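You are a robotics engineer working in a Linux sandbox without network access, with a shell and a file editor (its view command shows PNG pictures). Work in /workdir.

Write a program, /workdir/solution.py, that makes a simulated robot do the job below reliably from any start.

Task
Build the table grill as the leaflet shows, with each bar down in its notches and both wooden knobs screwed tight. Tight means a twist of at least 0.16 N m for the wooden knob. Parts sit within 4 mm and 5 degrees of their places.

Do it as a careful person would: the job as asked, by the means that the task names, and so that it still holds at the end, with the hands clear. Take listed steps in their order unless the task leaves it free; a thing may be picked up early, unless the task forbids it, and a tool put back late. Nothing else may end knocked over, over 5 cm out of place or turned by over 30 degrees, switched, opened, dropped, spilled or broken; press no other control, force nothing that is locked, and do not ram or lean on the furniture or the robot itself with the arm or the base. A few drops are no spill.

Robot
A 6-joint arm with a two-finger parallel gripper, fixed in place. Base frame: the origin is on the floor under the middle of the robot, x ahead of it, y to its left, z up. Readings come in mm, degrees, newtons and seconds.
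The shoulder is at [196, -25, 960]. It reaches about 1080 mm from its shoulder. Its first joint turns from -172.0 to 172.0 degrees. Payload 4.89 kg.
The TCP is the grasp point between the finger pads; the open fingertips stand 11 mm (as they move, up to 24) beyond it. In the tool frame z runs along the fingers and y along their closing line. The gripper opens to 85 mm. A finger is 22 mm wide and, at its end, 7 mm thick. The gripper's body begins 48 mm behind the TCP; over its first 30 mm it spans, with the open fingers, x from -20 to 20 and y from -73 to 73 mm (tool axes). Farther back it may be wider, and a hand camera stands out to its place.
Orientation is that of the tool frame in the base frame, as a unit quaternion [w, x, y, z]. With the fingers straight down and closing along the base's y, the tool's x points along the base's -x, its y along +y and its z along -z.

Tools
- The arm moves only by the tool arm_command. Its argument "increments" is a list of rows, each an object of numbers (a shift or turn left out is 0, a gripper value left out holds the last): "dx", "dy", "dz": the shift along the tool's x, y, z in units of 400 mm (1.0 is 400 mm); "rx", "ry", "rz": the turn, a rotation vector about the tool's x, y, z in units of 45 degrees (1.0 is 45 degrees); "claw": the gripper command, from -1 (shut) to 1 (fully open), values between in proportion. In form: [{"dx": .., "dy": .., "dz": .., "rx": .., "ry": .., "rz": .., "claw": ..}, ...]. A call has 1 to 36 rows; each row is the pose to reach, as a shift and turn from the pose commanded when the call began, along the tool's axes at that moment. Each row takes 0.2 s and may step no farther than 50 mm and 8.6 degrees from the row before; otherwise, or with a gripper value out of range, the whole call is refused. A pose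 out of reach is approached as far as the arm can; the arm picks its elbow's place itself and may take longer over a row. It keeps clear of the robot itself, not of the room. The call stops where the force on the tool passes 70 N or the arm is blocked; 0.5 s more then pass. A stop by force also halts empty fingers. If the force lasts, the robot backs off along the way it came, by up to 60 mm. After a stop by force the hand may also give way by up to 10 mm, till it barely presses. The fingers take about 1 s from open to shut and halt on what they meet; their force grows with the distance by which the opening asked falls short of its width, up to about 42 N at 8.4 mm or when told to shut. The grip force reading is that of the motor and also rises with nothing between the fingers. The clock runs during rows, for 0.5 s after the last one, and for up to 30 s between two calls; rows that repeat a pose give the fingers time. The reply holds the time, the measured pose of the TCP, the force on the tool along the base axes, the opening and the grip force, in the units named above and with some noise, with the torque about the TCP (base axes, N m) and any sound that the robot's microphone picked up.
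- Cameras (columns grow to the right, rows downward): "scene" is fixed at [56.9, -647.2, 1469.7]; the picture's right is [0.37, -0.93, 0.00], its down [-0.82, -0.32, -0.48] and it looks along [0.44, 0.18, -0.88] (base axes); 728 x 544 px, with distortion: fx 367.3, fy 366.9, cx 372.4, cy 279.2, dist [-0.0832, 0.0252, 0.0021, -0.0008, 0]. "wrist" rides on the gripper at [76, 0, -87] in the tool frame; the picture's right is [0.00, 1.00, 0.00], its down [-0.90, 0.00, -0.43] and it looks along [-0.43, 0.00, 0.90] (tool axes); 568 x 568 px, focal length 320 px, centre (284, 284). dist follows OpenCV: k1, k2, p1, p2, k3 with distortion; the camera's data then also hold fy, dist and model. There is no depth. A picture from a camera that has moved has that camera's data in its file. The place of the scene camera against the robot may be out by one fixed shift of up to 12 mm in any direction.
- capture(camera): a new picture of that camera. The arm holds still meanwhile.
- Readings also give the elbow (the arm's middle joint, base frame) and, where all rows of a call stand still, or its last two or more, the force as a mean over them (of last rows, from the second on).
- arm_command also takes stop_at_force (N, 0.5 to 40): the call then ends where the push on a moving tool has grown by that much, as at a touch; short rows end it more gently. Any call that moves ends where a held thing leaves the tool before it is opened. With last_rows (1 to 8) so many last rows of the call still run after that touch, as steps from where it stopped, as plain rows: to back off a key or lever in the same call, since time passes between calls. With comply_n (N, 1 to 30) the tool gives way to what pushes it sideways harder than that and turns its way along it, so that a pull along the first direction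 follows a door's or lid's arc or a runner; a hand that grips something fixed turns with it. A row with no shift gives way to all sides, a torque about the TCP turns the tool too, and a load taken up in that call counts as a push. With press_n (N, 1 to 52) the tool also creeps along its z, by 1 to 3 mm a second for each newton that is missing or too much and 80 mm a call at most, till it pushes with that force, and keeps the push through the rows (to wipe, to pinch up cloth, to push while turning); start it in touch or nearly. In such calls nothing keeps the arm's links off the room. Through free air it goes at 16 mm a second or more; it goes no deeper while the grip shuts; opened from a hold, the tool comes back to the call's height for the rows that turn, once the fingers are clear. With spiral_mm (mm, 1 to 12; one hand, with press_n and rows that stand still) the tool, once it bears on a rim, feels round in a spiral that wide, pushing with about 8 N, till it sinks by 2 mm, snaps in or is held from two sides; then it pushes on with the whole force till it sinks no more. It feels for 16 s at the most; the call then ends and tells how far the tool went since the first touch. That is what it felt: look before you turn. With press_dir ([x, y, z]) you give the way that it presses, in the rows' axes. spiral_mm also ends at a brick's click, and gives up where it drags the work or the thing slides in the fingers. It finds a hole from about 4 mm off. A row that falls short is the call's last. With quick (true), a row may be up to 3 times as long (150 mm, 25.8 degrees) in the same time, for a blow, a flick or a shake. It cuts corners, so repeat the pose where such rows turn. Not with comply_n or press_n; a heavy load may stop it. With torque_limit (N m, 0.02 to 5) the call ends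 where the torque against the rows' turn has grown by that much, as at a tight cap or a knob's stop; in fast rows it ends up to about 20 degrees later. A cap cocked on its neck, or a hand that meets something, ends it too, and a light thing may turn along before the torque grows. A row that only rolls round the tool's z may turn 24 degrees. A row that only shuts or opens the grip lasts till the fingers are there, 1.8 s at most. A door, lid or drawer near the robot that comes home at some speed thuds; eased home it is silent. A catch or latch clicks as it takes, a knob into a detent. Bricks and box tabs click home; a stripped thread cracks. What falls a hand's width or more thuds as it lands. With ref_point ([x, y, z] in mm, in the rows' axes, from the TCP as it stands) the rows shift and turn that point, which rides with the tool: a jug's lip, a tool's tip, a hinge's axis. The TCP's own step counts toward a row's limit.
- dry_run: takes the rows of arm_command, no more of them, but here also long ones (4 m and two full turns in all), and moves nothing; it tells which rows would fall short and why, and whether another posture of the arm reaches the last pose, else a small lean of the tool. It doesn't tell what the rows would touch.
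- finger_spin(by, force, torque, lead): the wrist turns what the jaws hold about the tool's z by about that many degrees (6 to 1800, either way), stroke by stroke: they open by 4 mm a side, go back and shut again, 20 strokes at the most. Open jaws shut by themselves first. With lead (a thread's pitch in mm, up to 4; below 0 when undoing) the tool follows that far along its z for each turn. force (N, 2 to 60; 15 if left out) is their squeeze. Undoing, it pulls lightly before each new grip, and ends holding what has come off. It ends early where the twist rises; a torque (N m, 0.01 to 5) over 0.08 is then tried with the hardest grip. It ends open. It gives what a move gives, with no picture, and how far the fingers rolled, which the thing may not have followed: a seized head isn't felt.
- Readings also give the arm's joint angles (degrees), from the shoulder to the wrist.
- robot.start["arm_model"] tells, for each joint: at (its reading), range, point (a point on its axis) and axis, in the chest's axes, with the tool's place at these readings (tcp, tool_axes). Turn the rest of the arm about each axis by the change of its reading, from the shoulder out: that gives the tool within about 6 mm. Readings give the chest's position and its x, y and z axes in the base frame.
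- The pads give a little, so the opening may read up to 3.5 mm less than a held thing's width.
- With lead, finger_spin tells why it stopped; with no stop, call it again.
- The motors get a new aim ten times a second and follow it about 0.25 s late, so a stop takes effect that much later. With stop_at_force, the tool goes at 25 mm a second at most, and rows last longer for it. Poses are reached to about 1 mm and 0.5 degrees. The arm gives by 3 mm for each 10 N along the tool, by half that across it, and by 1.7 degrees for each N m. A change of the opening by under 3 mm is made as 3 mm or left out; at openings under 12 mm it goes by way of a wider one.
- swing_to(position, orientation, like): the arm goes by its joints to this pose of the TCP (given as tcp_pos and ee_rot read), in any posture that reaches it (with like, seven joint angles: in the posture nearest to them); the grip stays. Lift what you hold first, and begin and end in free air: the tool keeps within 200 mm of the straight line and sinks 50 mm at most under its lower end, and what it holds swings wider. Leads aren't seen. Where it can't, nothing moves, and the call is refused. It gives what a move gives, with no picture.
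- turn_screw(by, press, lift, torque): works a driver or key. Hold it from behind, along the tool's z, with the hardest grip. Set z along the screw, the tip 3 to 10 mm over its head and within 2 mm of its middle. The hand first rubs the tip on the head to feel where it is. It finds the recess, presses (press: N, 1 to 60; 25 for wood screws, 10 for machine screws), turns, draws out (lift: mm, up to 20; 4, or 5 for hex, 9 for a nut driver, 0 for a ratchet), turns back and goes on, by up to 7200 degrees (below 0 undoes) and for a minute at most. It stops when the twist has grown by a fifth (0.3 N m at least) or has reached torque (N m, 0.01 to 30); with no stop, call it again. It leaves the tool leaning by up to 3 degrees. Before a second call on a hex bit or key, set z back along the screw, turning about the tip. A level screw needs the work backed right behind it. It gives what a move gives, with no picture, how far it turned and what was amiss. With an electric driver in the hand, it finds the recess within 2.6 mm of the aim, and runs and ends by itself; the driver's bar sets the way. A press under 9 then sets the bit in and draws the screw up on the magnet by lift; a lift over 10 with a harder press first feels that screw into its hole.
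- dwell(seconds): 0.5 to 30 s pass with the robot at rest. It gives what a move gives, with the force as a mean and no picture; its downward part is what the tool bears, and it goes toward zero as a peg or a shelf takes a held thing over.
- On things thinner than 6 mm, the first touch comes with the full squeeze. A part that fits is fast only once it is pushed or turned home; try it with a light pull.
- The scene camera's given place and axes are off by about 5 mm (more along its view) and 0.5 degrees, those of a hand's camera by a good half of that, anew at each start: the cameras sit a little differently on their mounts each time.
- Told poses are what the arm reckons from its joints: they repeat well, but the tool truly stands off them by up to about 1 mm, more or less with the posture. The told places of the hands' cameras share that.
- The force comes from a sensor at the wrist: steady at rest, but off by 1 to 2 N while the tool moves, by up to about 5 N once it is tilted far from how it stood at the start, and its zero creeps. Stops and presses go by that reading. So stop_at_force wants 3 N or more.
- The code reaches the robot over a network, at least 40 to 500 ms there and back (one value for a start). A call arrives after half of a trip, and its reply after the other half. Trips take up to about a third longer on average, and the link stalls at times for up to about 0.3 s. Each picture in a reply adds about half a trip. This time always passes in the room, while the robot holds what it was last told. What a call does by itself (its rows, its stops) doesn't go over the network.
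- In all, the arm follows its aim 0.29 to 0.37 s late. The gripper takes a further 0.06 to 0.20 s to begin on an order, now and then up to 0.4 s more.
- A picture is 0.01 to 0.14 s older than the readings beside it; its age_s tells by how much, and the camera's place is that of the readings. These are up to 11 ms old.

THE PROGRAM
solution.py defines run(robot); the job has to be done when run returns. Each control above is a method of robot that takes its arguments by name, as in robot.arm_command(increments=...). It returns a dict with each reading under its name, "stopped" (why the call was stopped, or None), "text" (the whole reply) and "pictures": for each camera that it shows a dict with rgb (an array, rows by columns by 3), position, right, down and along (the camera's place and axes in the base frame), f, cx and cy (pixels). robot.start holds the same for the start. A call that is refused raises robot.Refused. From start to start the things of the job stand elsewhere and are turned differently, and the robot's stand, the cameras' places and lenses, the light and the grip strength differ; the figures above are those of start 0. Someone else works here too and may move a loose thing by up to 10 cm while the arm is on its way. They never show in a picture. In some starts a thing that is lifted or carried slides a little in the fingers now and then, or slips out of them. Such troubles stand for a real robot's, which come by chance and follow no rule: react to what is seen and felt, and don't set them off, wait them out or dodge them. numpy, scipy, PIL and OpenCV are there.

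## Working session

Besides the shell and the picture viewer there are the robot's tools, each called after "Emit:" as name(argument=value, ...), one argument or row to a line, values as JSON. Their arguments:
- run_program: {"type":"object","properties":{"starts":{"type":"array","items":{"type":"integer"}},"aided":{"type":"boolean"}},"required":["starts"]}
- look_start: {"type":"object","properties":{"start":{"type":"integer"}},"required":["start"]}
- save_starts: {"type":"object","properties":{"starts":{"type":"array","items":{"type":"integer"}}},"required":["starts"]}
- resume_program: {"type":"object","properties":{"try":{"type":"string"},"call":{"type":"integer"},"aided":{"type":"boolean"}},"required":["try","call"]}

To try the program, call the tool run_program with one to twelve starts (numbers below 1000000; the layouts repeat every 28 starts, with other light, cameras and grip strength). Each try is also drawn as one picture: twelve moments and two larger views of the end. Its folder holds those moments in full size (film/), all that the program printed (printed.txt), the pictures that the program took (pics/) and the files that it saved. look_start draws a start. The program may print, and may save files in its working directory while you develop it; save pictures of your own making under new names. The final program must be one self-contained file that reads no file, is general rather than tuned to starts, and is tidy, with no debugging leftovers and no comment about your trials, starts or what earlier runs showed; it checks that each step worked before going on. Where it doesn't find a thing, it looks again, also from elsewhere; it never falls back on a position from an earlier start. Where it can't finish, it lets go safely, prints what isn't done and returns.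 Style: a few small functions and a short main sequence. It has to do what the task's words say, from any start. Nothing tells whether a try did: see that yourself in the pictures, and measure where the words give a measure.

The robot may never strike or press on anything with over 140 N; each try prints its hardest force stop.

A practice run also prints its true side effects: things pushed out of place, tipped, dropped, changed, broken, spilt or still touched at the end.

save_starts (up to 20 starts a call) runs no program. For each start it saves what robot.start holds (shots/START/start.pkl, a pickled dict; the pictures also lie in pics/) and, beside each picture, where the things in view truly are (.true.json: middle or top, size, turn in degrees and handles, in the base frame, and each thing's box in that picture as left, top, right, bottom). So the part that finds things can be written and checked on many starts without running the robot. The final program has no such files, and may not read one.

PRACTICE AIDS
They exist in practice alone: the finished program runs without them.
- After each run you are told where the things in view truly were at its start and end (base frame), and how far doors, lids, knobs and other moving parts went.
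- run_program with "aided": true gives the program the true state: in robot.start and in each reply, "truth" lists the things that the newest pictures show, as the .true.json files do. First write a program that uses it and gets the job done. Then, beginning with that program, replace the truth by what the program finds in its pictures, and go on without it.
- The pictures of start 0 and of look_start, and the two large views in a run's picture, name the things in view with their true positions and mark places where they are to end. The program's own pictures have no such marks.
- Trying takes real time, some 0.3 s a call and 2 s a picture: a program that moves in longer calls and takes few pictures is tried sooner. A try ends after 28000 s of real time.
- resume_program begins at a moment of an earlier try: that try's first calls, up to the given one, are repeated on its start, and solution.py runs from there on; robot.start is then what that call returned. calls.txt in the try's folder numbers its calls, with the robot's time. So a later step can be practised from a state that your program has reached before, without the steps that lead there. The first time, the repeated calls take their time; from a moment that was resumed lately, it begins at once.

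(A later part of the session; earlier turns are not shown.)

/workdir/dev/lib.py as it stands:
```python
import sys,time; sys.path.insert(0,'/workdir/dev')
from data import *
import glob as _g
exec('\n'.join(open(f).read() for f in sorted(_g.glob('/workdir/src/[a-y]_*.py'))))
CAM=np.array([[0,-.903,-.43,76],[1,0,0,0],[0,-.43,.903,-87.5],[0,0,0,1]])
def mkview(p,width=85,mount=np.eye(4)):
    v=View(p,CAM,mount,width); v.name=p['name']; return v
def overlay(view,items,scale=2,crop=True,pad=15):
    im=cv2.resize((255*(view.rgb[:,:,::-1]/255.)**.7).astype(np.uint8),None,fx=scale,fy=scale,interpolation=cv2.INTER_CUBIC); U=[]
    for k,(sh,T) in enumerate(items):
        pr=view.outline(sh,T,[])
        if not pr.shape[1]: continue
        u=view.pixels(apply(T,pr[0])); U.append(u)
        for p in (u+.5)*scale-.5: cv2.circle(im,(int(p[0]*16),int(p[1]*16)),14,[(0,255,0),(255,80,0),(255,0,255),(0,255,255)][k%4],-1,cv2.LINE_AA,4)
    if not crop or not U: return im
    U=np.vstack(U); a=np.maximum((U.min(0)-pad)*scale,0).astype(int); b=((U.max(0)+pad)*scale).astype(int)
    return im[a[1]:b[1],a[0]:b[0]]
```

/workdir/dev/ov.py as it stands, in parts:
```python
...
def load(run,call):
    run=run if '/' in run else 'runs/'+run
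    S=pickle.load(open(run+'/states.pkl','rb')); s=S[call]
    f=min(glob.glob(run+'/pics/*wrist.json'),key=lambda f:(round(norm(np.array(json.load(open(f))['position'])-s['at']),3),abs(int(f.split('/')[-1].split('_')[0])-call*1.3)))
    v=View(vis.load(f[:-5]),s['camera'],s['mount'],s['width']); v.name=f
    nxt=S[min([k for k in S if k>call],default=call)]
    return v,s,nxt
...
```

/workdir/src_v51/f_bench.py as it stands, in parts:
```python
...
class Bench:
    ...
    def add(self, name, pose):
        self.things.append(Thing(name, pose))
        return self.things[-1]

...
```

Emit:
run_program(
  starts=[1010,1011,1012,1013,1014,1015,1016,1017,1018,1019],
)

```text
start 1010: the program ran to its end; ended at 1293 s after 374 calls; force stops 0; side effects: none; picture: runs/051_start1010/film.png
truly, at the start (base frame, mm): grill firebox middle [881.0, 50.0, 793.0], turned -90.0 degrees; ash pan middle [773.0, 366.0, 759.0], turned 90.0 degrees; coal grate middle [995.0, 420.0, 760.0], turned -14.0 degrees; notched comb middle [685.0, 45.0, 781.0], turned -94.0 degrees; notched comb middle [723.0, 43.0, 781.0], turned -94.0 degrees; grill bar middle [931.0, -174.0, 791.0], turned -94.0 degrees; grill bar middle [928.0, -212.0, 791.0], turned -94.0 degrees; grill bar middle [926.0, -250.0, 791.0], turned -94.0 degrees; grill bar middle [924.0, -288.0, 791.0], turned -94.0 degrees; grill bar middle [921.0, -326.0, 791.0], turned -94.0 degrees; grill bar middle [919.0, -364.0, 791.0], turned -94.0 degrees; drip cup middle [762.0, -178.0, 765.0], turned 147.0 degrees; fat gutter middle [669.0, -231.0, 759.0], turned -87.0 degrees; wooden knob middle [780.0, -328.0, 766.0], turned 27.0 degrees; wooden knob middle [804.0, -458.0, 766.0], turned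 -60.0 degrees; comb stand middle [704.0, 44.0, 758.0], turned -94.0 degrees
truly, at the end (base frame, mm): grill firebox middle [880.0, 50.0, 793.0], turned -90.0 degrees; ash pan middle [905.0, 50.0, 791.0], turned 90.0 degrees; coal grate middle [904.0, 50.0, 813.0], turned 90.0 degrees; notched comb middle [955.0, 49.0, 839.0], turned -90.0 degrees; notched comb middle [855.0, 50.0, 834.0], turned -90.0 degrees; grill bar middle [904.0, 145.0, 853.0], turned -90.0 degrees; grill bar middle [904.0, 107.0, 853.0], turned -90.0 degrees; grill bar middle [905.0, 69.0, 853.0], turned -90.0 degrees; grill bar middle [905.0, 31.0, 853.0], turned -90.0 degrees; grill bar middle [904.0, -7.0, 853.0], turned 90.0 degrees; grill bar middle [905.0, -45.0, 853.0], turned 90.0 degrees; drip cup middle [807.0, 50.0, 793.0], turned 169.0 degrees; fat gutter middle [808.0, 50.0, 827.0], turned -90.0 degrees; wooden knob middle [905.0, 208.0, 839.0], turned 142.0 degrees; wooden knob middle [905.0, -108.0, 839.0], turned -96.0 degrees; comb stand middle [704.0, 44.0, 758.0], turned -94.0 degrees
The grill is built.

start 1011: the program ran to its end; ended at 1354 s after 423 calls; force stops 0; side effects: none; picture: runs/051_start1011/film.png
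truly, at the start (base frame, mm): grill firebox middle [859.0, 145.0, 793.0], turned -85.0 degrees; ash pan middle [721.0, 452.0, 759.0], turned -89.0 degrees; coal grate middle [902.0, 506.0, 760.0], turned -91.0 degrees; notched comb middle [621.0, 182.0, 781.0], turned -89.0 degrees; notched comb middle [659.0, 183.0, 781.0], turned -89.0 degrees; grill bar middle [856.0, -82.0, 791.0], turned -89.0 degrees; grill bar middle [857.0, -120.0, 791.0], turned -89.0 degrees; grill bar middle [858.0, -158.0, 791.0], turned -89.0 degrees; grill bar middle [859.0, -196.0, 791.0], turned -89.0 degrees; grill bar middle [860.0, -234.0, 791.0], turned -89.0 degrees; grill bar middle [861.0, -272.0, 791.0], turned -89.0 degrees; drip cup middle [812.0, -364.0, 765.0], turned 44.0 degrees; fat gutter middle [639.0, -153.0, 759.0], turned -96.0 degrees; wooden knob middle [727.0, -326.0, 766.0], turned -14.0 degrees; wooden knob middle [708.0, -98.0, 766.0], turned 115.0 degrees; comb stand middle [640.0, 182.0, 758.0], turned -89.0 degrees
truly, at the end (base frame, mm): grill firebox middle [856.0, 145.0, 793.0], turned -84.0 degrees; ash pan middle [880.0, 147.0, 791.0], turned -85.0 degrees; coal grate middle [878.0, 146.0, 813.0], turned -84.0 degrees; notched comb middle [930.0, 152.0, 839.0], turned 96.0 degrees; notched comb middle [830.0, 142.0, 835.0], turned 95.0 degrees; grill bar middle [870.0, 241.0, 853.0], turned 96.0 degrees; grill bar middle [873.0, 204.0, 853.0], turned -84.0 degrees; grill bar middle [877.0, 166.0, 853.0], turned -84.0 degrees; grill bar middle [881.0, 128.0, 853.0], turned -84.0 degrees; grill bar middle [885.0, 90.0, 853.0], turned -84.0 degrees; grill bar middle [888.0, 52.0, 853.0], turned -84.0 degrees; drip cup middle [784.0, 138.0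, 793.0], turned 86.0 degrees; fat gutter middle [784.0, 138.0, 827.0], turned -85.0 degrees; wooden knob middle [895.0, -10.0, 839.0], turned -165.0 degrees; wooden knob middle [865.0, 304.0, 839.0], turned 144.0 degrees; comb stand middle [640.0, 182.0, 758.0], turned -89.0 degrees
Setback: the hand was stopped, or lost its load, as it rose
The grill is built.

start 1012: the program ran to its end; ended at 1240 s after 379 calls; force stops 0; side effects: none; picture: runs/051_start1012/film.png
truly, at the start (base frame, mm): grill firebox middle [771.0, 218.0, 793.0], turned 76.0 degrees; ash pan middle [607.0, 540.0, 759.0], turned -89.0 degrees; coal grate middle [824.0, 543.0, 760.0], turned -165.0 degrees; notched comb middle [546.0, 277.0, 781.0], turned -105.0 degrees; notched comb middle [583.0, 267.0, 781.0], turned -105.0 degrees; grill bar middle [792.0, -33.0, 791.0], turned -85.0 degrees; grill bar middle [795.0, -71.0, 791.0], turned -85.0 degrees; grill bar middle [798.0, -108.0, 791.0], turned -85.0 degrees; grill bar middle [801.0, -146.0, 791.0], turned -85.0 degrees; grill bar middle [805.0, -184.0, 791.0], turned -85.0 degrees; grill bar middle [808.0, -222.0, 791.0], turned -85.0 degrees; drip cup middle [594.0, -141.0, 765.0], turned 176.0 degrees; fat gutter middle [524.0, -59.0, 759.0], turned 84.0 degrees; wooden knob middle [604.0, -38.0, 766.0], turned -138.0 degrees; wooden knob middle [599.0, -213.0, 766.0], turned 131.0 degrees; comb stand middle [565.0, 272.0, 758.0], turned -105.0 degrees
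truly, at the end (base frame, mm): grill firebox middle [771.0, 218.0, 793.0], turned 76.0 degrees; ash pan middle [747.0, 224.0, 791.0], turned -104.0 degrees; coal grate middle [747.0, 224.0, 813.0], turned -104.0 degrees; notched comb middle [699.0, 236.0, 839.0], turned -104.0 degrees; notched comb middle [796.0, 212.0, 834.0], turned -104.0 degrees; grill bar middle [725.0, 132.0, 853.0], turned -104.0 degrees; grill bar middle [734.0, 169.0, 853.0], turned -104.0 degrees; grill bar middle [744.0, 206.0, 853.0], turned -104.0 degrees; grill bar middle [753.0, 243.0, 853.0], turned -104.0 degrees; grill bar middle [762.0, 279.0, 853.0], turned -104.0 degrees; grill bar middle [770.0, 317.0, 853.0], turned -104.0 degrees; fat gutter middle [842.0, 200.0, 827.0], turned -104.0 degrees; wooden knob middle [709.0, 71.0, 839.0], turned -136.0 degrees; wooden knob middle [786.0, 377.0, 839.0], turned -158.0 degrees; comb stand middle [565.0, 272.0, 758.0], turned -105.0 degrees; leaflet middle [1067.0, 134.0, 883.0], turned -90.0 degrees
The grill is built.

start 1013: the program ran to its end; ended at 1178 s after 381 calls; force stops 0; side effects: none; picture: runs/051_start1013/film.png
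truly, at the start (base frame, mm): grill firebox middle [789.0, 195.0, 793.0], turned -91.0 degrees; ash pan middle [705.0, 575.0, 759.0], turned 78.0 degrees; coal grate middle [896.0, 567.0, 760.0], turned -75.0 degrees; notched comb middle [597.0, 247.0, 781.0], turned -78.0 degrees; notched comb middle [634.0, 255.0, 781.0], turned -78.0 degrees; grill bar middle [908.0, -69.0, 791.0], turned -93.0 degrees; grill bar middle [906.0, -107.0, 791.0], turned -93.0 degrees; grill bar middle [904.0, -145.0, 791.0], turned -93.0 degrees; grill bar middle [902.0, -183.0, 791.0], turned -93.0 degrees; grill bar middle [900.0, -221.0, 791.0], turned -93.0 degrees; grill bar middle [899.0, -259.0, 791.0], turned -93.0 degrees; drip cup middle [926.0, 99.0, 765.0], turned 86.0 degrees; fat gutter middle [629.0, -63.0, 759.0], turned -109.0 degrees; wooden knob middle [596.0, -244.0, 766.0], turned 130.0 degrees; wooden knob middle [680.0, -219.0, 766.0], turned 161.0 degrees
truly, at the end (base frame, mm): grill firebox middle [788.0, 195.0, 793.0], turned -90.0 degrees; ash pan middle [813.0, 196.0, 791.0], turned 91.0 degrees; coal grate middle [812.0, 194.0, 813.0], turned -90.0 degrees; notched comb middle [863.0, 195.0, 839.0], turned 90.0 degrees; notched comb middle [762.0, 195.0, 834.0], turned 90.0 degrees; grill bar middle [811.0, 290.0, 853.0], turned -90.0 degrees; grill bar middle [812.0, 252.0, 853.0], turned -90.0 degrees; grill bar middle [812.0, 214.0, 853.0], turned -90.0 degrees; grill bar middle [812.0, 176.0, 853.0], turned -90.0 degrees; grill bar middle [812.0, 138.0, 853.0], turned -90.0 degrees; grill bar middle [812.0, 100.0, 853.0], turned -90.0 degrees; drip cup middle [715.0, 194.0, 793.0], turned 83.0 degrees; fat gutter middle [715.0, 194.0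, 827.0], turned 90.0 degrees; wooden knob middle [813.0, 37.0, 839.0], turned -133.0 degrees; wooden knob middle [812.0, 353.0, 839.0], turned 141.0 degrees; comb stand middle [615.0, 251.0, 758.0], turned -78.0 degrees
The grill is built.

start 1014: the program ran to its end; ended at 1327 s after 418 calls; force stops 0; side effects: none; picture: runs/051_start1014/film.png
truly, at the start (base frame, mm): grill firebox middle [832.0, 201.0, 793.0], turned -79.0 degrees; ash pan middle [642.0, 584.0, 759.0], turned -65.0 degrees; coal grate middle [886.0, 563.0, 760.0], turned 16.0 degrees; notched comb middle [604.0, 231.0, 781.0], turned -100.0 degrees; notched comb middle [641.0, 224.0, 781.0], turned -100.0 degrees; grill bar middle [810.0, -35.0, 791.0], turned -90.0 degrees; grill bar middle [810.0, -73.0, 791.0], turned -90.0 degrees; grill bar middle [810.0, -111.0, 791.0], turned -90.0 degrees; grill bar middle [810.0, -149.0, 791.0], turned -90.0 degrees; grill bar middle [810.0, -187.0, 791.0], turned -90.0 degrees; grill bar middle [810.0, -225.0, 791.0], turned -90.0 degrees; drip cup middle [649.0, 6.0, 765.0], turned 149.0 degrees; fat gutter middle [590.0, -121.0, 759.0], turned -86.0 degrees; wooden knob middle [662.0, -130.0, 772.0], turned -108.0 degrees; wooden knob middle [713.0, -345.0, 766.0], turned 19.0 degrees; comb stand middle [622.0, 227.0, 758.0], turned -100.0 degrees
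truly, at the end (base frame, mm): grill firebox middle [831.0, 202.0, 793.0], turned -79.0 degrees; ash pan middle [855.0, 206.0, 791.0], turned -80.0 degrees; coal grate middle [855.0, 206.0, 813.0], turned 101.0 degrees; notched comb middle [905.0, 215.0, 839.0], turned 101.0 degrees; notched comb middle [806.0, 197.0, 834.0], turned 101.0 degrees; grill bar middle [837.0, 299.0, 853.0], turned 100.0 degrees; grill bar middle [844.0, 262.0, 853.0], turned -80.0 degrees; grill bar middle [852.0, 225.0, 853.0], turned -80.0 degrees; grill bar middle [857.0, 187.0, 853.0], turned -80.0 degrees; grill bar middle [865.0, 150.0, 853.0], turned -80.0 degrees; grill bar middle [873.0, 113.0, 853.0], turned -80.0 degrees; drip cup middle [760.0, 188.0, 793.0], turned 164.0 degrees; fat gutter middle [760.0, 188.0, 827.0], turned -80.0 degrees; wooden knob middle [884.0, 51.0, 839.0], turned -88.0 degrees; wooden knob middle [827.0, 361.0, 839.0], turned -53.0 degrees; comb stand middle [622.0, 227.0, 758.0], turned -100.0 degrees
Setback: the hand was stopped, or lost its load, as it rose
The grill is built.

start 1015: the program ran to its end; ended at 1307 s after 402 calls; force stops 0; side effects: none; picture: runs/051_start1015/film.png
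truly, at the start (base frame, mm): grill firebox middle [908.0, 142.0, 793.0], turned -90.0 degrees; ash pan middle [724.0, 468.0, 759.0], turned -89.0 degrees; coal grate middle [936.0, 461.0, 760.0], turned -90.0 degrees; notched comb middle [723.0, 153.0, 781.0], turned -90.0 degrees; notched comb middle [761.0, 154.0, 781.0], turned -90.0 degrees; grill bar middle [945.0, -85.0, 791.0], turned -90.0 degrees; grill bar middle [945.0, -123.0, 791.0], turned -90.0 degrees; grill bar middle [945.0, -161.0, 791.0], turned -90.0 degrees; grill bar middle [945.0, -199.0, 791.0], turned -90.0 degrees; grill bar middle [945.0, -237.0, 791.0], turned -90.0 degrees; grill bar middle [945.0, -275.0, 791.0], turned -90.0 degrees; drip cup middle [775.0, -81.0, 765.0], turned -85.0 degrees; fat gutter middle [693.0, -170.0, 759.0], turned -90.0 degrees; wooden knob middle [772.0, -235.0, 766.0], turned -2.0 degrees; wooden knob middle [699.0, -13.0, 766.0], turned -67.0 degrees
truly, at the end (base frame, mm): grill firebox middle [888.0, 132.0, 793.0], turned -83.0 degrees; ash pan middle [912.0, 135.0, 791.0], turned -83.0 degrees; coal grate middle [913.0, 134.0, 813.0], turned -83.0 degrees; notched comb middle [963.0, 141.0, 839.0], turned 97.0 degrees; notched comb middle [863.0, 129.0, 834.0], turned -83.0 degrees; grill bar middle [901.0, 229.0, 853.0], turned -83.0 degrees; grill bar middle [905.0, 191.0, 853.0], turned -83.0 degrees; grill bar middle [909.0, 154.0, 853.0], turned -83.0 degrees; grill bar middle [914.0, 116.0, 853.0], turned -83.0 degrees; grill bar middle [919.0, 78.0, 853.0], turned -83.0 degrees; grill bar middle [925.0, 41.0, 853.0], turned -83.0 degrees; drip cup middle [816.0, 123.0, 793.0], turned -59.0 degrees; fat gutter middle [815.0, 123.0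, 827.0], turned -83.0 degrees; wooden knob middle [933.0, -22.0, 839.0], turned -93.0 degrees; wooden knob middle [892.0, 291.0, 839.0], turned 158.0 degrees; comb stand middle [742.0, 153.0, 758.0], turned -90.0 degrees
The grill is built.

start 1016: the program ran to its end; ended at 1285 s after 416 calls; force stops 0; side effects: none; picture: runs/051_start1016/film.png
truly, at the start (base frame, mm): grill firebox middle [846.0, 207.0, 793.0], turned -99.0 degrees; ash pan middle [637.0, 521.0, 759.0], turned -96.0 degrees; coal grate middle [800.0, 545.0, 760.0], turned -88.0 degrees; notched comb middle [608.0, 203.0, 781.0], turned -94.0 degrees; notched comb middle [646.0, 201.0, 781.0], turned -94.0 degrees; grill bar middle [877.0, -58.0, 791.0], turned -93.0 degrees; grill bar middle [875.0, -95.0, 791.0], turned -93.0 degrees; grill bar middle [873.0, -133.0, 791.0], turned -93.0 degrees; grill bar middle [871.0, -171.0, 791.0], turned -93.0 degrees; grill bar middle [869.0, -209.0, 791.0], turned -93.0 degrees; grill bar middle [867.0, -247.0, 791.0], turned -93.0 degrees; drip cup middle [667.0, -284.0, 765.0], turned 149.0 degrees; fat gutter middle [595.0, -120.0, 759.0], turned -90.0 degrees; wooden knob middle [640.0, 31.0, 766.0], turned 141.0 degrees; wooden knob middle [712.0, -174.0, 766.0], turned 82.0 degrees
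truly, at the end (base frame, mm): grill firebox middle [846.0, 197.0, 793.0], turned -95.0 degrees; ash pan middle [871.0, 195.0, 791.0], turned -95.0 degrees; coal grate middle [871.0, 194.0, 813.0], turned -94.0 degrees; notched comb middle [921.0, 191.0, 839.0], turned -95.0 degrees; notched comb middle [821.0, 199.0, 834.0], turned -95.0 degrees; grill bar middle [879.0, 289.0, 853.0], turned -95.0 degrees; grill bar middle [874.0, 252.0, 853.0], turned -95.0 degrees; grill bar middle [873.0, 214.0, 853.0], turned -95.0 degrees; grill bar middle [869.0, 176.0, 853.0], turned -95.0 degrees; grill bar middle [864.0, 138.0, 853.0], turned -95.0 degrees; grill bar middle [862.0, 100.0, 853.0], turned -95.0 degrees; drip cup middle [774.0, 203.0, 793.0], turned -179.0 degrees; fat gutter middle [774.0, 203.0, 827.0], turned 85.0 degrees; wooden knob middle [885.0, 352.0, 839.0], turned -156.0 degrees; wooden knob middle [856.0, 37.0, 839.0], turned -134.0 degrees; comb stand middle [628.0, 202.0, 758.0], turned -94.0 degrees
Setback: the hand was stopped, or lost its load, as it rose
The grill is built.

start 1017: the program ran to its end; ended at 1127 s after 381 calls; force stops 0; side effects: none; picture: runs/051_start1017/film.png
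truly, at the start (base frame, mm): grill firebox middle [838.0, 168.0, 793.0], turned -97.0 degrees; ash pan middle [661.0, 493.0, 759.0], turned -86.0 degrees; coal grate middle [893.0, 523.0, 760.0], turned 79.0 degrees; notched comb middle [572.0, 141.0, 781.0], turned -88.0 degrees; notched comb middle [610.0, 143.0, 781.0], turned -88.0 degrees; grill bar middle [822.0, -83.0, 791.0], turned -78.0 degrees; grill bar middle [830.0, -120.0, 791.0], turned -78.0 degrees; grill bar middle [838.0, -157.0, 791.0], turned -78.0 degrees; grill bar middle [845.0, -194.0, 791.0], turned -78.0 degrees; grill bar middle [853.0, -231.0, 791.0], turned -78.0 degrees; grill bar middle [861.0, -269.0, 791.0], turned -78.0 degrees; drip cup middle [661.0, 24.0, 765.0], turned 1.0 degrees; fat gutter middle [586.0, -179.0, 759.0], turned -86.0 degrees; wooden knob middle [682.0, -328.0, 766.0], turned 108.0 degrees; wooden knob middle [802.0, -384.0, 766.0], turned -2.0 degrees
truly, at the end (base frame, mm): grill firebox middle [838.0, 168.0, 793.0], turned -97.0 degrees; ash pan middle [862.0, 166.0, 791.0], turned -97.0 degrees; coal grate middle [863.0, 165.0, 813.0], turned 83.0 degrees; notched comb middle [912.0, 160.0, 839.0], turned 83.0 degrees; notched comb middle [813.0, 172.0, 834.0], turned 83.0 degrees; grill bar middle [872.0, 260.0, 853.0], turned 83.0 degrees; grill bar middle [868.0, 222.0, 853.0], turned -97.0 degrees; grill bar middle [863.0, 185.0, 853.0], turned -97.0 degrees; grill bar middle [859.0, 147.0, 853.0], turned -97.0 degrees; grill bar middle [855.0, 109.0, 853.0], turned -97.0 degrees; grill bar middle [850.0, 72.0, 853.0], turned -97.0 degrees; drip cup middle [765.0, 177.0, 793.0], turned 5.0 degrees; fat gutter middle [766.0, 176.0, 827.0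], turned 83.0 degrees; wooden knob middle [880.0, 322.0, 839.0], turned -151.0 degrees; wooden knob middle [843.0, 8.0, 839.0], turned -88.0 degrees; comb stand middle [591.0, 142.0, 758.0], turned -88.0 degrees
The grill is built.

start 1018: the program ran to its end; ended at 1233 s after 397 calls; force stops 0; side effects: none; picture: runs/051_start1018/film.png
truly, at the start (base frame, mm): grill firebox middle [731.0, 100.0, 793.0], turned -90.0 degrees; ash pan middle [618.0, 436.0, 759.0], turned 122.0 degrees; coal grate middle [834.0, 425.0, 760.0], turned -76.0 degrees; notched comb middle [530.0, 166.0, 781.0], turned -83.0 degrees; notched comb middle [568.0, 170.0, 781.0], turned -83.0 degrees; grill bar middle [758.0, -126.0, 791.0], turned -92.0 degrees; grill bar middle [757.0, -164.0, 791.0], turned -92.0 degrees; grill bar middle [756.0, -202.0, 791.0], turned -92.0 degrees; grill bar middle [755.0, -240.0, 791.0], turned -92.0 degrees; grill bar middle [753.0, -278.0, 791.0], turned -92.0 degrees; grill bar middle [752.0, -316.0, 791.0], turned -92.0 degrees; drip cup middle [560.0, -19.0, 765.0], turned -170.0 degrees; fat gutter middle [553.0, -234.0, 759.0], turned 87.0 degrees; wooden knob middle [907.0, -313.0, 766.0], turned 136.0 degrees; wooden knob middle [619.0, -129.0, 766.0], turned 63.0 degrees; bar rack middle [755.0, -221.0, 775.0], turned -92.0 degrees
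truly, at the end (base frame, mm): grill firebox middle [730.0, 99.0, 793.0], turned -90.0 degrees; ash pan middle [755.0, 99.0, 791.0], turned 90.0 degrees; coal grate middle [755.0, 100.0, 813.0], turned -90.0 degrees; notched comb middle [805.0, 100.0, 839.0], turned -90.0 degrees; notched comb middle [705.0, 100.0, 834.0], turned -90.0 degrees; grill bar middle [756.0, 195.0, 853.0], turned -90.0 degrees; grill bar middle [754.0, 157.0, 853.0], turned -90.0 degrees; grill bar middle [754.0, 119.0, 853.0], turned -90.0 degrees; grill bar middle [754.0, 81.0, 853.0], turned -90.0 degrees; grill bar middle [754.0, 43.0, 853.0], turned -90.0 degrees; grill bar middle [753.0, 5.0, 853.0], turned -90.0 degrees; drip cup middle [658.0, 100.0, 793.0], turned -148.0 degrees; fat gutter middle [657.0, 100.0, 827.0], turned 90.0 degrees; wooden knob middle [754.0, -59.0, 839.0], turned -113.0 degrees; wooden knob middle [755.0, 257.0, 839.0], turned 139.0 degrees; comb stand middle [549.0, 168.0, 758.0], turned -83.0 degrees
The grill is built.

start 1019: the program ran to its end; ended at 1419 s after 469 calls; force stops 0; side effects: none; picture: runs/051_start1019/film.png
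truly, at the start (base frame, mm): grill firebox middle [829.0, 157.0, 793.0], turned -89.0 degrees; ash pan middle [698.0, 515.0, 759.0], turned -85.0 degrees; coal grate middle [915.0, 489.0, 760.0], turned 64.0 degrees; notched comb middle [652.0, 55.0, 781.0], turned -79.0 degrees; notched comb middle [689.0, 62.0, 781.0], turned -79.0 degrees; grill bar middle [919.0, -91.0, 791.0], turned -105.0 degrees; grill bar middle [909.0, -128.0, 791.0], turned -105.0 degrees; grill bar middle [898.0, -164.0, 791.0], turned -105.0 degrees; grill bar middle [888.0, -201.0, 791.0], turned -105.0 degrees; grill bar middle [878.0, -237.0, 791.0], turned -105.0 degrees; grill bar middle [868.0, -274.0, 791.0], turned -105.0 degrees; drip cup middle [736.0, -193.0, 765.0], turned 169.0 degrees; fat gutter middle [629.0, -209.0, 759.0], turned 93.0 degrees; wooden knob middle [855.0, -361.0, 766.0], turned -159.0 degrees; comb stand middle [671.0, 58.0, 758.0], turned -79.0 degrees
truly, at the end (base frame, mm): grill firebox middle [828.0, 156.0, 793.0], turned -89.0 degrees; ash pan middle [853.0, 157.0, 791.0], turned -89.0 degrees; coal grate middle [853.0, 156.0, 813.0], turned 91.0 degrees; notched comb middle [903.0, 156.0, 839.0], turned 91.0 degrees; notched comb middle [803.0, 156.0, 834.0], turned 91.0 degrees; grill bar middle [851.0, 251.0, 853.0], turned -90.0 degrees; grill bar middle [852.0, 213.0, 853.0], turned -90.0 degrees; grill bar middle [853.0, 175.0, 853.0], turned -90.0 degrees; grill bar middle [852.0, 137.0, 853.0], turned -90.0 degrees; grill bar middle [852.0, 99.0, 853.0], turned -90.0 degrees; grill bar middle [853.0, 61.0, 853.0], turned -90.0 degrees; drip cup middle [755.0, 155.0, 793.0], turned -171.0 degrees; fat gutter middle [755.0, 156.0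, 827.0], turned -90.0 degrees; wooden knob middle [851.0, 315.0, 839.0], turned -63.0 degrees; wooden knob middle [854.0, -1.0, 839.0], turned -154.0 degrees; comb stand middle [671.0, 58.0, 758.0], turned -79.0 degrees
Setback: the hand was stopped, or lost its load, as it rose
The grill is built.
```

```bash
cd /workdir && ls runs/051_start1012 runs/051_start1012/film; cat runs/051_start1012/printed.txt | cut -c1-200; cat > /tmp/judge.py <<'E'
import numpy as np,sys
# firebox, pan, grate, comb, comb, 6 bars, cup or None, gutter, 2 knobs: (x,y,z,turn)
D={
1010:[(880,50,793,-90),(905,50,791,90),(904,50,813,90),(955,49,839,-90),(855,50,834,-90),(904,145,853,-90),(904,107,853,-90),(905,69,853,-90),(905,31,853,-90),(904,-7,853,90),(905,-45,853,90),(807,50,793,0),(808,50,827,-90),(905,208,839,0),(905,-108,839,0)],
1011:[(856,145,793,-84),(880,147,791,-85),(878,146,813,-84),(930,152,839,96),(830,142,835,95),(870,241,853,96),(873,204,853,-84),(877,166,853,-84),(881,128,853,-84),(885,90,853,-84),(888,52,853,-84),(784,138,793,0),(784,138,827,-85),(895,-10,839,0),(865,304,839,0)],
1012:[(771,218,793,76),(747,224,791,-104),(747,224,813,-104),(699,236,839,-104),(796,212,834,-104),(725,132,853,-104),(734,169,853,-104),(744,206,853,-104),(753,243,853,-104),(762,279,853,-104),(770,317,853,-104),None,(842,200,827,-104),(709,71,839,0),(786,377,839,0)],
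1013:[(788,195,793,-90),(813,196,791,91),(812,194,813,-90),(863,195,839,90),(762,195,834,90),(811,290,853,-90),(812,252,853,-90),(812,214,853,-90),(812,176,853,-90),(812,138,853,-90),(812,100,853,-90),(715,194,793,0),(715,194,827,90),(813,37,839,0),(812,353,839,0)],
1014:[(831,202,793,-79),(855,206,791,-80),(855,206,813,101),(905,215,839,101),(806,197,834,101),(837,299,853,100),(844,262,853,-80),(852,225,853,-80),(857,187,853,-80),(865,150,853,-80),(873,113,853,-80),(760,188,793,0),(760,188,827,-80),(884,51,839,0),(827,361,839,0)],
1015:[(888,132,793,-83),(912,135,791,-83),(913,134,813,-83),(963,141,839,97),(863,129,834,-83),(901,229,853,-83),(905,191,853,-83),(909,154,853,-83),(914,116,853,-83),(919,78,853,-83),(925,41,853,-83),(816,123,793,0),(815,123,827,-83),(933,-22,839,0),(892,291,839,0)],
1016:[(846,197,793,-95),(871,195,791,-95),(871,194,813,-94),(921,191,839,-95),(821,199,834,-95),(879,289,853,-95),(874,252,853,-95),(873,214,853,-95),(869,176,853,-95),(864,138,853,-95),(862,100,853,-95),(774,203,793,0),(774,203,827,85),(885,352,839,0),(856,37,839,0)],
1017:[(838,168,793,-97),(862,166,791,-97),(863,165,813,83),(912,160,839,83),(813,172,834,83),(872,260,853,83),(868,222,853,-97),(863,185,853,-97),(859,147,853,-97),(855,109,853,-97),(850,72,853,-97),(765,177,793,0),(766,176,827,83),(880,322,839,0),(843,8,839,0)],
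1018:[(730,99,793,-90),(755,99,791,90),(755,100,813,-90),(805,100,839,-90),(705,100,834,-90),(756,195,853,-90),(754,157,853,-90),(754,119,853,-90),(754,81,853,-90),(754,43,853,-90),(753,5,853,-90),(658,100,793,0),(657,100,827,90),(754,-59,839,0),(755,257,839,0)],
1019:[(828,156,793,-89),(853,157,791,-89),(853,156,813,91),(903,156,839,91),(803,156,834,91),(851,251,853,-90),(852,213,853,-90),(853,175,853,-90),(852,137,853,-90),(852,99,853,-90),(853,61,853,-90),(755,155,793,0),(755,156,827,-90),(851,315,839,0),(854,-1,839,0)]}
N=['pan','grate','comb','comb']+['bar']*6+['cup','gutter','knob','knob']
S=dict(pan=[(0,0,791)],grate=[(0,0,813)],comb=[(0,50,839.4),(0,-50,834)],bar=[(x,0,853) for x in(-95,-57,-19,19,57,95)],cup=[(0,-97.2,793)],gutter=[(0,-97,827)],knob=[(157.8,0,839),(-157.8,0,839)])
def judge(D):
  for k,L in D.items():
    x,y,_,a=L[0]; c,s=np.cos(np.radians(a)),np.sin(np.radians(a)); R=np.array([[c,-s],[s,c]]); o=np.array([x,y])+R@(0,24.5); w={}; used=set()
    for n,p in zip(N,L[1:]):
        if p is None: w[n]=(np.nan,0); continue
        q=np.r_[R.T@(np.array(p[:2])-o),p[2]]; d=np.linalg.norm(np.array(S[n])-q,axis=1); used.add((n,d.argmin()))
        t=0 if n in('cup','knob') else abs((p[3]-a+90)%180-90); w[n]=max(w.get(n,(0,0)),(d.min(),t))
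    print(k,len(used),' '.join(f'{n} {e:.1f}/{t}' for n,(e,t) in w.items()))
if __name__=='__main__': judge(D)
E
python3 /tmp/judge.py
```

```text
runs/051_start1012:
calls.txt
film
film.png
pics
printed.txt
solution.py

runs/051_start1012/film:
00_0s.png
01_43s.png
02_61s.png
03_114s.png
04_140s.png
05_324s.png
06_387s.png
07_596s.png
08_702s.png
09_880s.png
10_1033s.png
11_1240s.png
The grill is built.
1010 14 pan 0.5/0 grate 0.5/0 comb 1.2/0 bar 0.5/0 cup 0.3/0 gutter 0.5/0 knob 0.5/0
1011 14 pan 0.7/1 grate 2.8/0 comb 1.2/1 bar 2.5/0 cup 0.7/0 gutter 0.6/1 knob 2.0/0
1012 13 pan 0.2/0 grate 0.2/0 comb 0.5/0 bar 1.5/0 cup nan/0 gutter 0.8/0 knob 0.6/0
1013 14 pan 1.1/1 grate 1.1/0 comb 0.6/0 bar 1.5/0 cup 1.0/0 gutter 1.1/0 knob 0.5/0
1014 14 pan 0.7/1 grate 0.7/0 comb 1.5/0 bar 2.0/1 cup 0.4/0 gutter 0.2/1 knob 2.1/0
1015 14 pan 0.3/0 grate 1.2/0 comb 1.1/0 bar 1.1/0 cup 0.2/0 gutter 1.1/0 knob 1.5/0
1016 14 pan 0.6/0 grate 1.0/1 comb 1.0/0 bar 1.4/0 cup 0.5/0 gutter 0.4/0 knob 0.9/0
1017 14 pan 1.0/0 grate 0.7/0 comb 1.2/0 bar 2.0/0 cup 0.9/0 gutter 0.8/0 knob 1.6/0
1018 14 pan 0.5/0 grate 1.1/0 comb 1.2/0 bar 1.8/0 cup 1.2/0 gutter 1.1/0 knob 0.5/0
1019 14 pan 0.8/0 grate 0.7/0 comb 1.5/0 bar 1.6/1 cup 0.4/0 gutter 1.4/1 knob 1.5/0
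```

View /workdir/runs/051_start1012/film.png

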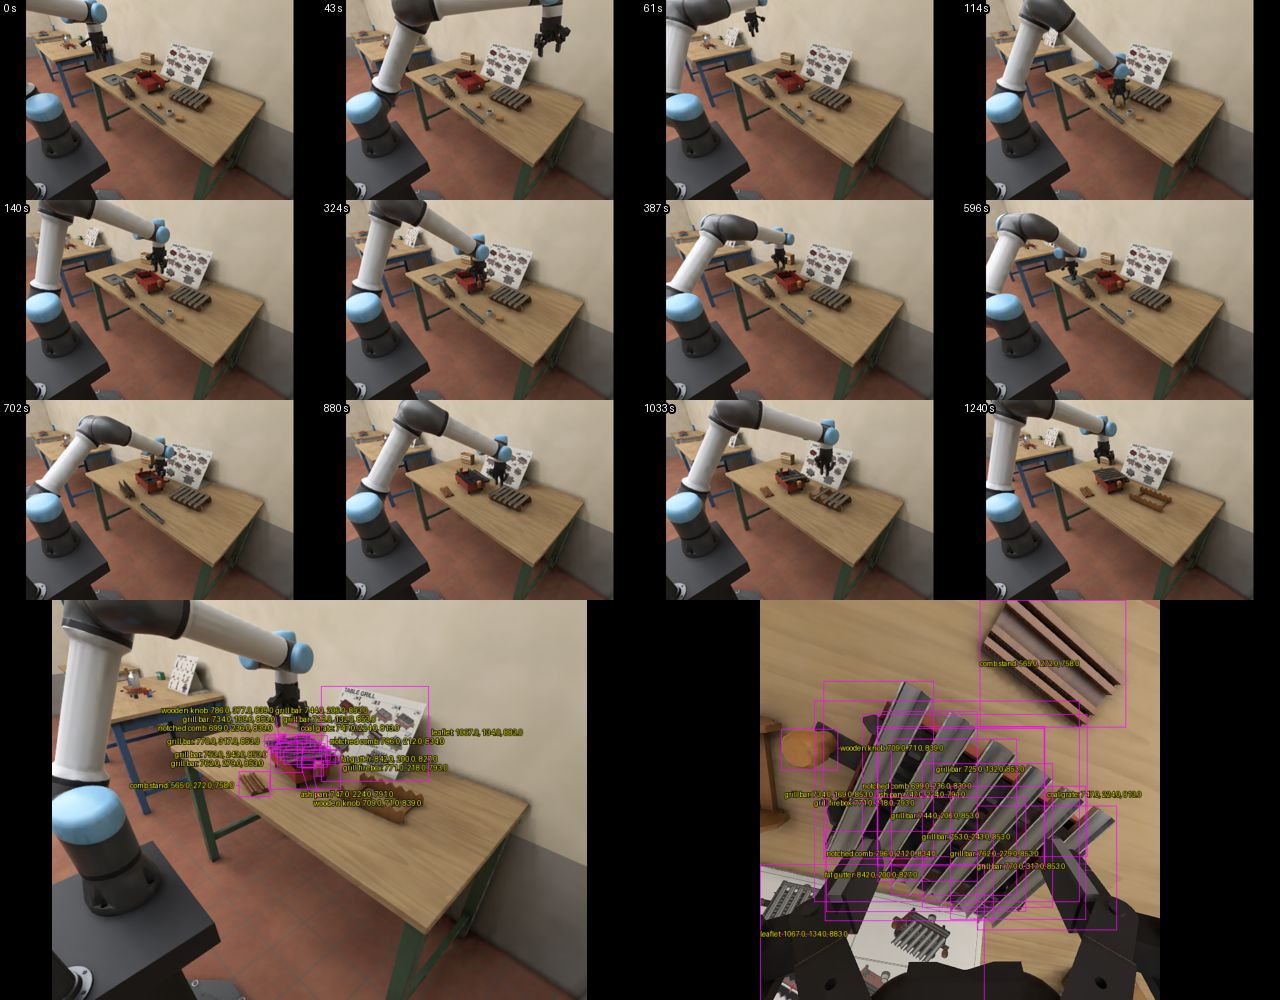

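```bash
cd /workdir && cat dev/un.py | head -40; for s in 1011 1014 1016 1019; do echo == $s; cat runs/051_start$s/printed.txt; ls runs/051_start$s/film | tr '\n' ' '; echo; done; ls runs/051_start1012/pics | grep 'wrist.png' | tr -d '\n' | sed 's/_wrist.png/ /g'; echo; grep -n -v 'arm_command\|capture' runs/051_start1012/calls.txt; awk '$2>590 && $2<790' runs/051_start1012/calls.txt | grep capture | tr '\n' ';'
```

```text
# rebuild views and a bench for an unaided run
from lib import *
import vis
np.set_printoptions(precision=1,suppress=True,linewidth=200)
class Un:
    def __init__(s,run):
        run='/workdir/runs/'+run
        caps=[int(l.split()[0]) for l in open(run+'/calls.txt') if 'capture' in l]
        fs=sorted(glob.glob(run+'/pics/*_wrist.json'),key=lambda f:int(f.split('/')[-1].split('_')[0]))[1:]
        s.M=dict(zip(caps,fs)); s.mount=np.eye(4)
        V=[s.view(k) for k in caps[:5]]; sh=SHAPES['firebox']
        T=sightings('firebox',frame((0,0,750)),V,(860,0,750),600)[0][0]
        T=max((fit(sh,T@frame(yaw=y),V,(25,25,0,0,0,8)) for y in (-24,-12,0,12,24)),key=lambda r:r[1])[0]
        _,s.box,s.mount=max((calibrate(sh,T@frame(yaw=y),V) for y in (0,180)),key=lambda r:r[0])
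    def view(s,k,w=85):
        v=View(vis.load(s.M[k][:-5]),CAM,s.mount,w); v.name=k; return v
    def bench(s,n,views):
        b=Bench.__new__(Bench); b.things=[]; b.held=None; b.level=s.box[2,3]; b.box=b.add('firebox',s.box)
        for name,seat in STEPS[:n]: b.add(name,s.box@seat).seat=seat
        for lee in ((8,8,0,0,0,3),(2,2,.3,0,0,1)): b.box.pose,e=b.fit(b.box,views,lee)
        b.others(); print('box',unscrew(b.box.pose),round(e,2)); return b
if __name__=='__main__':
    U=Un('047_start1009'); V=[U.view(253,14),*(U.view(k) for k in (256,258,260))]; b=U.bench(8,V); t=b.things[-1]
    for vs in (V[:2],V):
        for c in b.things[-2:]:
            for lee in (.7,5): T,e=b.fit(c,vs,[lee]*6); print(len(vs),lee,round(e,2),unscrew(inv(c.pose)@T))
    W=[U.view(k) for k in (263,265,267)]; t.seat=None
    src=open('../src/f_bench.py').read(); i=src.index('def tumbled'); j=src.index('def confirm(')
    S=t.pose.copy(); LAST=[]
    exec(src[i:j].replace("        return sorted(results, key","        print('  ',len(results),[f'{e:.0f}:{unscrew(inv(S)@T)}' for e,T in sorted(results,key=lambda r:-r[0])[:3]]); LAST[:]=[max(results,key=lambda r:r[0])[1]]\n        return sorted(results, key"))
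    for P in (S,T):
        t.pose=P; print(tumbled(b,t,W,330) is not None)
    known=b.others(t); W2=[v.without(known) for v in W]
    for P in (S,T): print('ev',evidence(P,outlines_of(t.shape,P,W2,known)),evidence(P,outlines_of(t.shape,P,W,known)),b.fit(t,W,[.5]*6)[1])
    cv2.imwrite('t.png',vis.stack([overlay(v,[(t.shape,T)],2.2) for v in (V[1],*W)],4))
== 1011
Setback: the hand was stopped, or lost its load, as it rose
The grill is built.
00_0s.png 01_42s.png 02_89s.png 03_126s.png 04_170s.png 05_235s.png 06_416s.png 07_590s.png 08_778s.png 09_980s.png 10_1147s.png 11_1354s.png 
== 1014
Setback: the hand was stopped, or lost its load, as it rose
The grill is built.
00_0s.png 01_42s.png 02_90s.png 03_119s.png 04_149s.png 05_249s.png 06_372s.png 07_576s.png 08_715s.png 09_909s.png 10_1128s.png 11_1327s.png 
== 1016
Setback: the hand was stopped, or lost its load, as it rose
The grill is built.
00_0s.png 01_42s.png 02_89s.png 03_107s.png 04_139s.png 05_297s.png 06_396s.png 07_587s.png 08_733s.png 09_863s.png 10_1079s.png 11_1285s.png 
== 1019
Setback: the hand was stopped, or lost its load, as it rose
The grill is built.
00_0s.png 01_41s.png 02_95s.png 03_133s.png 04_168s.png 05_299s.png 06_431s.png 07_589s.png 08_794s.png 09_977s.png 10_1205s.png 11_1419s.png 
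000 002 005 007 010 012 015 017 020 023 025 028 030 033 035 040 044 052 057 062 076 079 083 086 093 097 101 115 118 121 124 131 135 138 141 145 151 155 158 162 165 171 176 179 182 185 193 197 200 203 207 213 217 220 223 227 233 237 240 243 247 255 258 264 268 272 275 278 286 289 296 300 303 306 309 317 321 327 331 334 337 340 349 352 358 362 365 368 371 380 383 389 393 396 399 402 409 413 416 
51:51 217.9 s finger_spin
52:52 286.6 s finger_spin
53:53 323.9 s finger_spin
84:84 459.9 s finger_spin
85:85 527.8 s finger_spin
86:86 565.3 s finger_spin
106 603.4 s capture;110 614.9 s capture;113 620.4 s capture;116 626.0 s capture;119 631.6 s capture;125 646.1 s capture;129 656.9 s capture;132 662.4 s capture;135 669.0 s capture;138 677.3 s capture;144 692.1 s capture;148 704.1 s capture;151 708.8 s capture;154 714.8 s capture;157 733.5 s capture;164 751.1 s capture;168 760.6 s capture;171 765.7 s capture;174 770.6 s capture;177 788.1 s capture;
```

```bash
cd /workdir && export OMP_NUM_THREADS=1 && cat > /tmp/look.py <<'E'
import sys,glob,json,cv2,numpy as np
def caps(run):
    c=[int(l.split()[0]) for l in open(f'runs/{run}/calls.txt') if 'capture' in l]
    fs=sorted(glob.glob(f'runs/{run}/pics/*_wrist.json'),key=lambda f:int(f.split('/')[-1].split('_')[0]))[1:]
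    return list(zip(c,fs))
def tile(f,txt,n=400):
    im=cv2.resize(cv2.imread(f[:-5]+'.png'),(n,n),interpolation=cv2.INTER_AREA); cv2.putText(im,txt,(5,18),0,.6,(0,255,255),2); return im
rows=[]
M=dict(caps('051_start1012')); rows.append([tile(M[k],f'1012 call {k}') for k in (148,151,154,174)])
for s in (1011,1014,1016,1019):
    C=caps(f'051_start{s}'); P=[json.load(open(f)) for _,f in C]
    # three looks in a row at one spot, from turned sides
    def aim(p): return np.array(p['position'])+300*np.array(p['along'])
    for i in range(14,len(C)-2):
        if all(np.linalg.norm(aim(P[i])-aim(P[i+k]))<6 for k in (1,2)) and C[i+2][0]-C[i][0]<8: print(s,C[i][0],aim(P[i]).round())
cv2.imwrite('t.png',np.vstack([np.hstack(r) for r in rows]))
E
python3 /tmp/look.py
```

```text
1011 45 [694.  -1. 775.]
1011 51 [757.  52. 775.]
1011 97 [ 747. -330.  775.]
1014 196 [643. 226. 776.]
1016 226 [609. 204. 775.]
1019 63 [665. 279. 774.]
1019 115 [ 861. -353.  774.]
1019 128 [ 860. -350.  774.]
1019 146 [ 860. -353.  774.]
```

View /workdir/t.png

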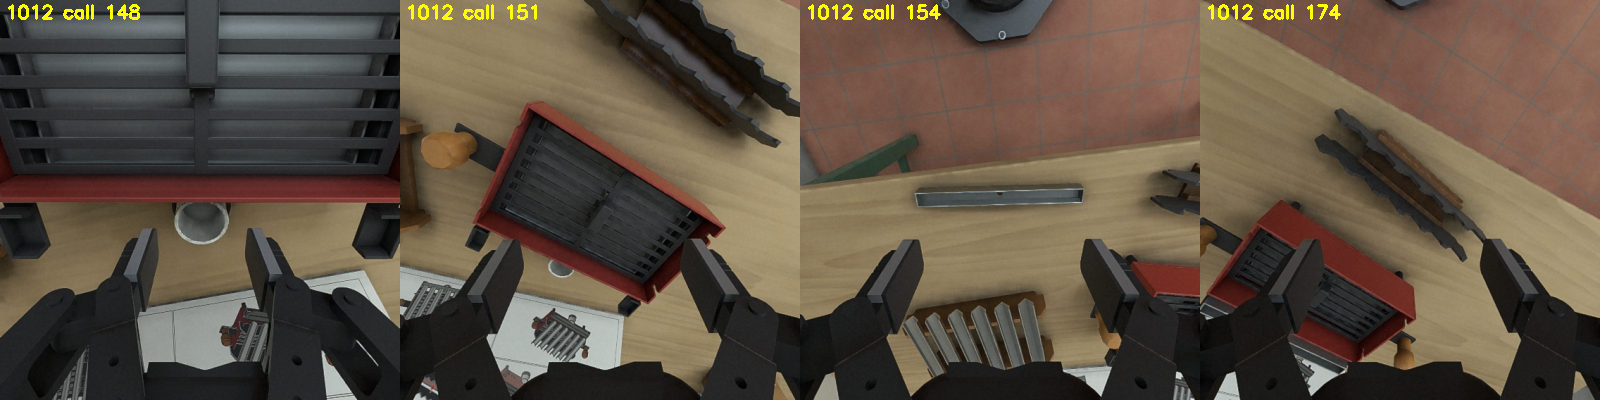

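```bash
cd /workdir && cat >> /tmp/look.py <<'E'
T=[]
for s,ks in ((1011,(45,51,97)),(1014,(196,)),(1016,(226,)),(1019,(63,115,128,146))):
    C=caps(f'051_start{s}')
    for k in ks:
        i=[c for c,_ in C].index(k); T+=[tile(C[j][1],f'{s} call {C[j][0]}',280) for j in (i-1,i+1)]
cv2.imwrite('t.png',np.vstack([np.hstack(T[i:i+6]) for i in (0,6,12)]))
E
python3 /tmp/look.py >/dev/null; sed -n 104,150p runs/051_start1019/calls.txt | awk '{printf "%s:%s:%s ",$1,$2,substr($4,1,3)}'
```

```text
104:436.7:arm 105:438.4:arm 106:440.7:arm 107:446.6:arm 108:448.3:arm 109:449.8:arm 110:453.9:arm 111:455.4:arm 112:457.1:arm 113:458.8:arm 114:464.2:arm 115:464.2:cap 116:468.2:arm 117:468.2:cap 118:474.4:arm 119:474.5:cap 120:496.2:arm 121:497.7:arm 122:497.8:cap 123:501.9:arm 124:503.8:arm 125:505.5:arm 126:506.8:arm 127:509.9:arm 128:510.0:cap 129:514.0:arm 130:514.0:cap 131:520.2:arm 132:520.2:cap 133:553.9:arm 134:555.4:arm 135:555.5:cap 136:559.6:arm 137:561.1:arm 138:563.4:arm 139:565.3:arm 140:566.8:arm 141:570.8:arm 142:572.3:arm 143:574.0:arm 144:575.7:arm 145:578.8:arm 146:578.9:cap 147:582.4:arm 148:582.5:cap 149:588.6:arm 150:588.7:cap 
```

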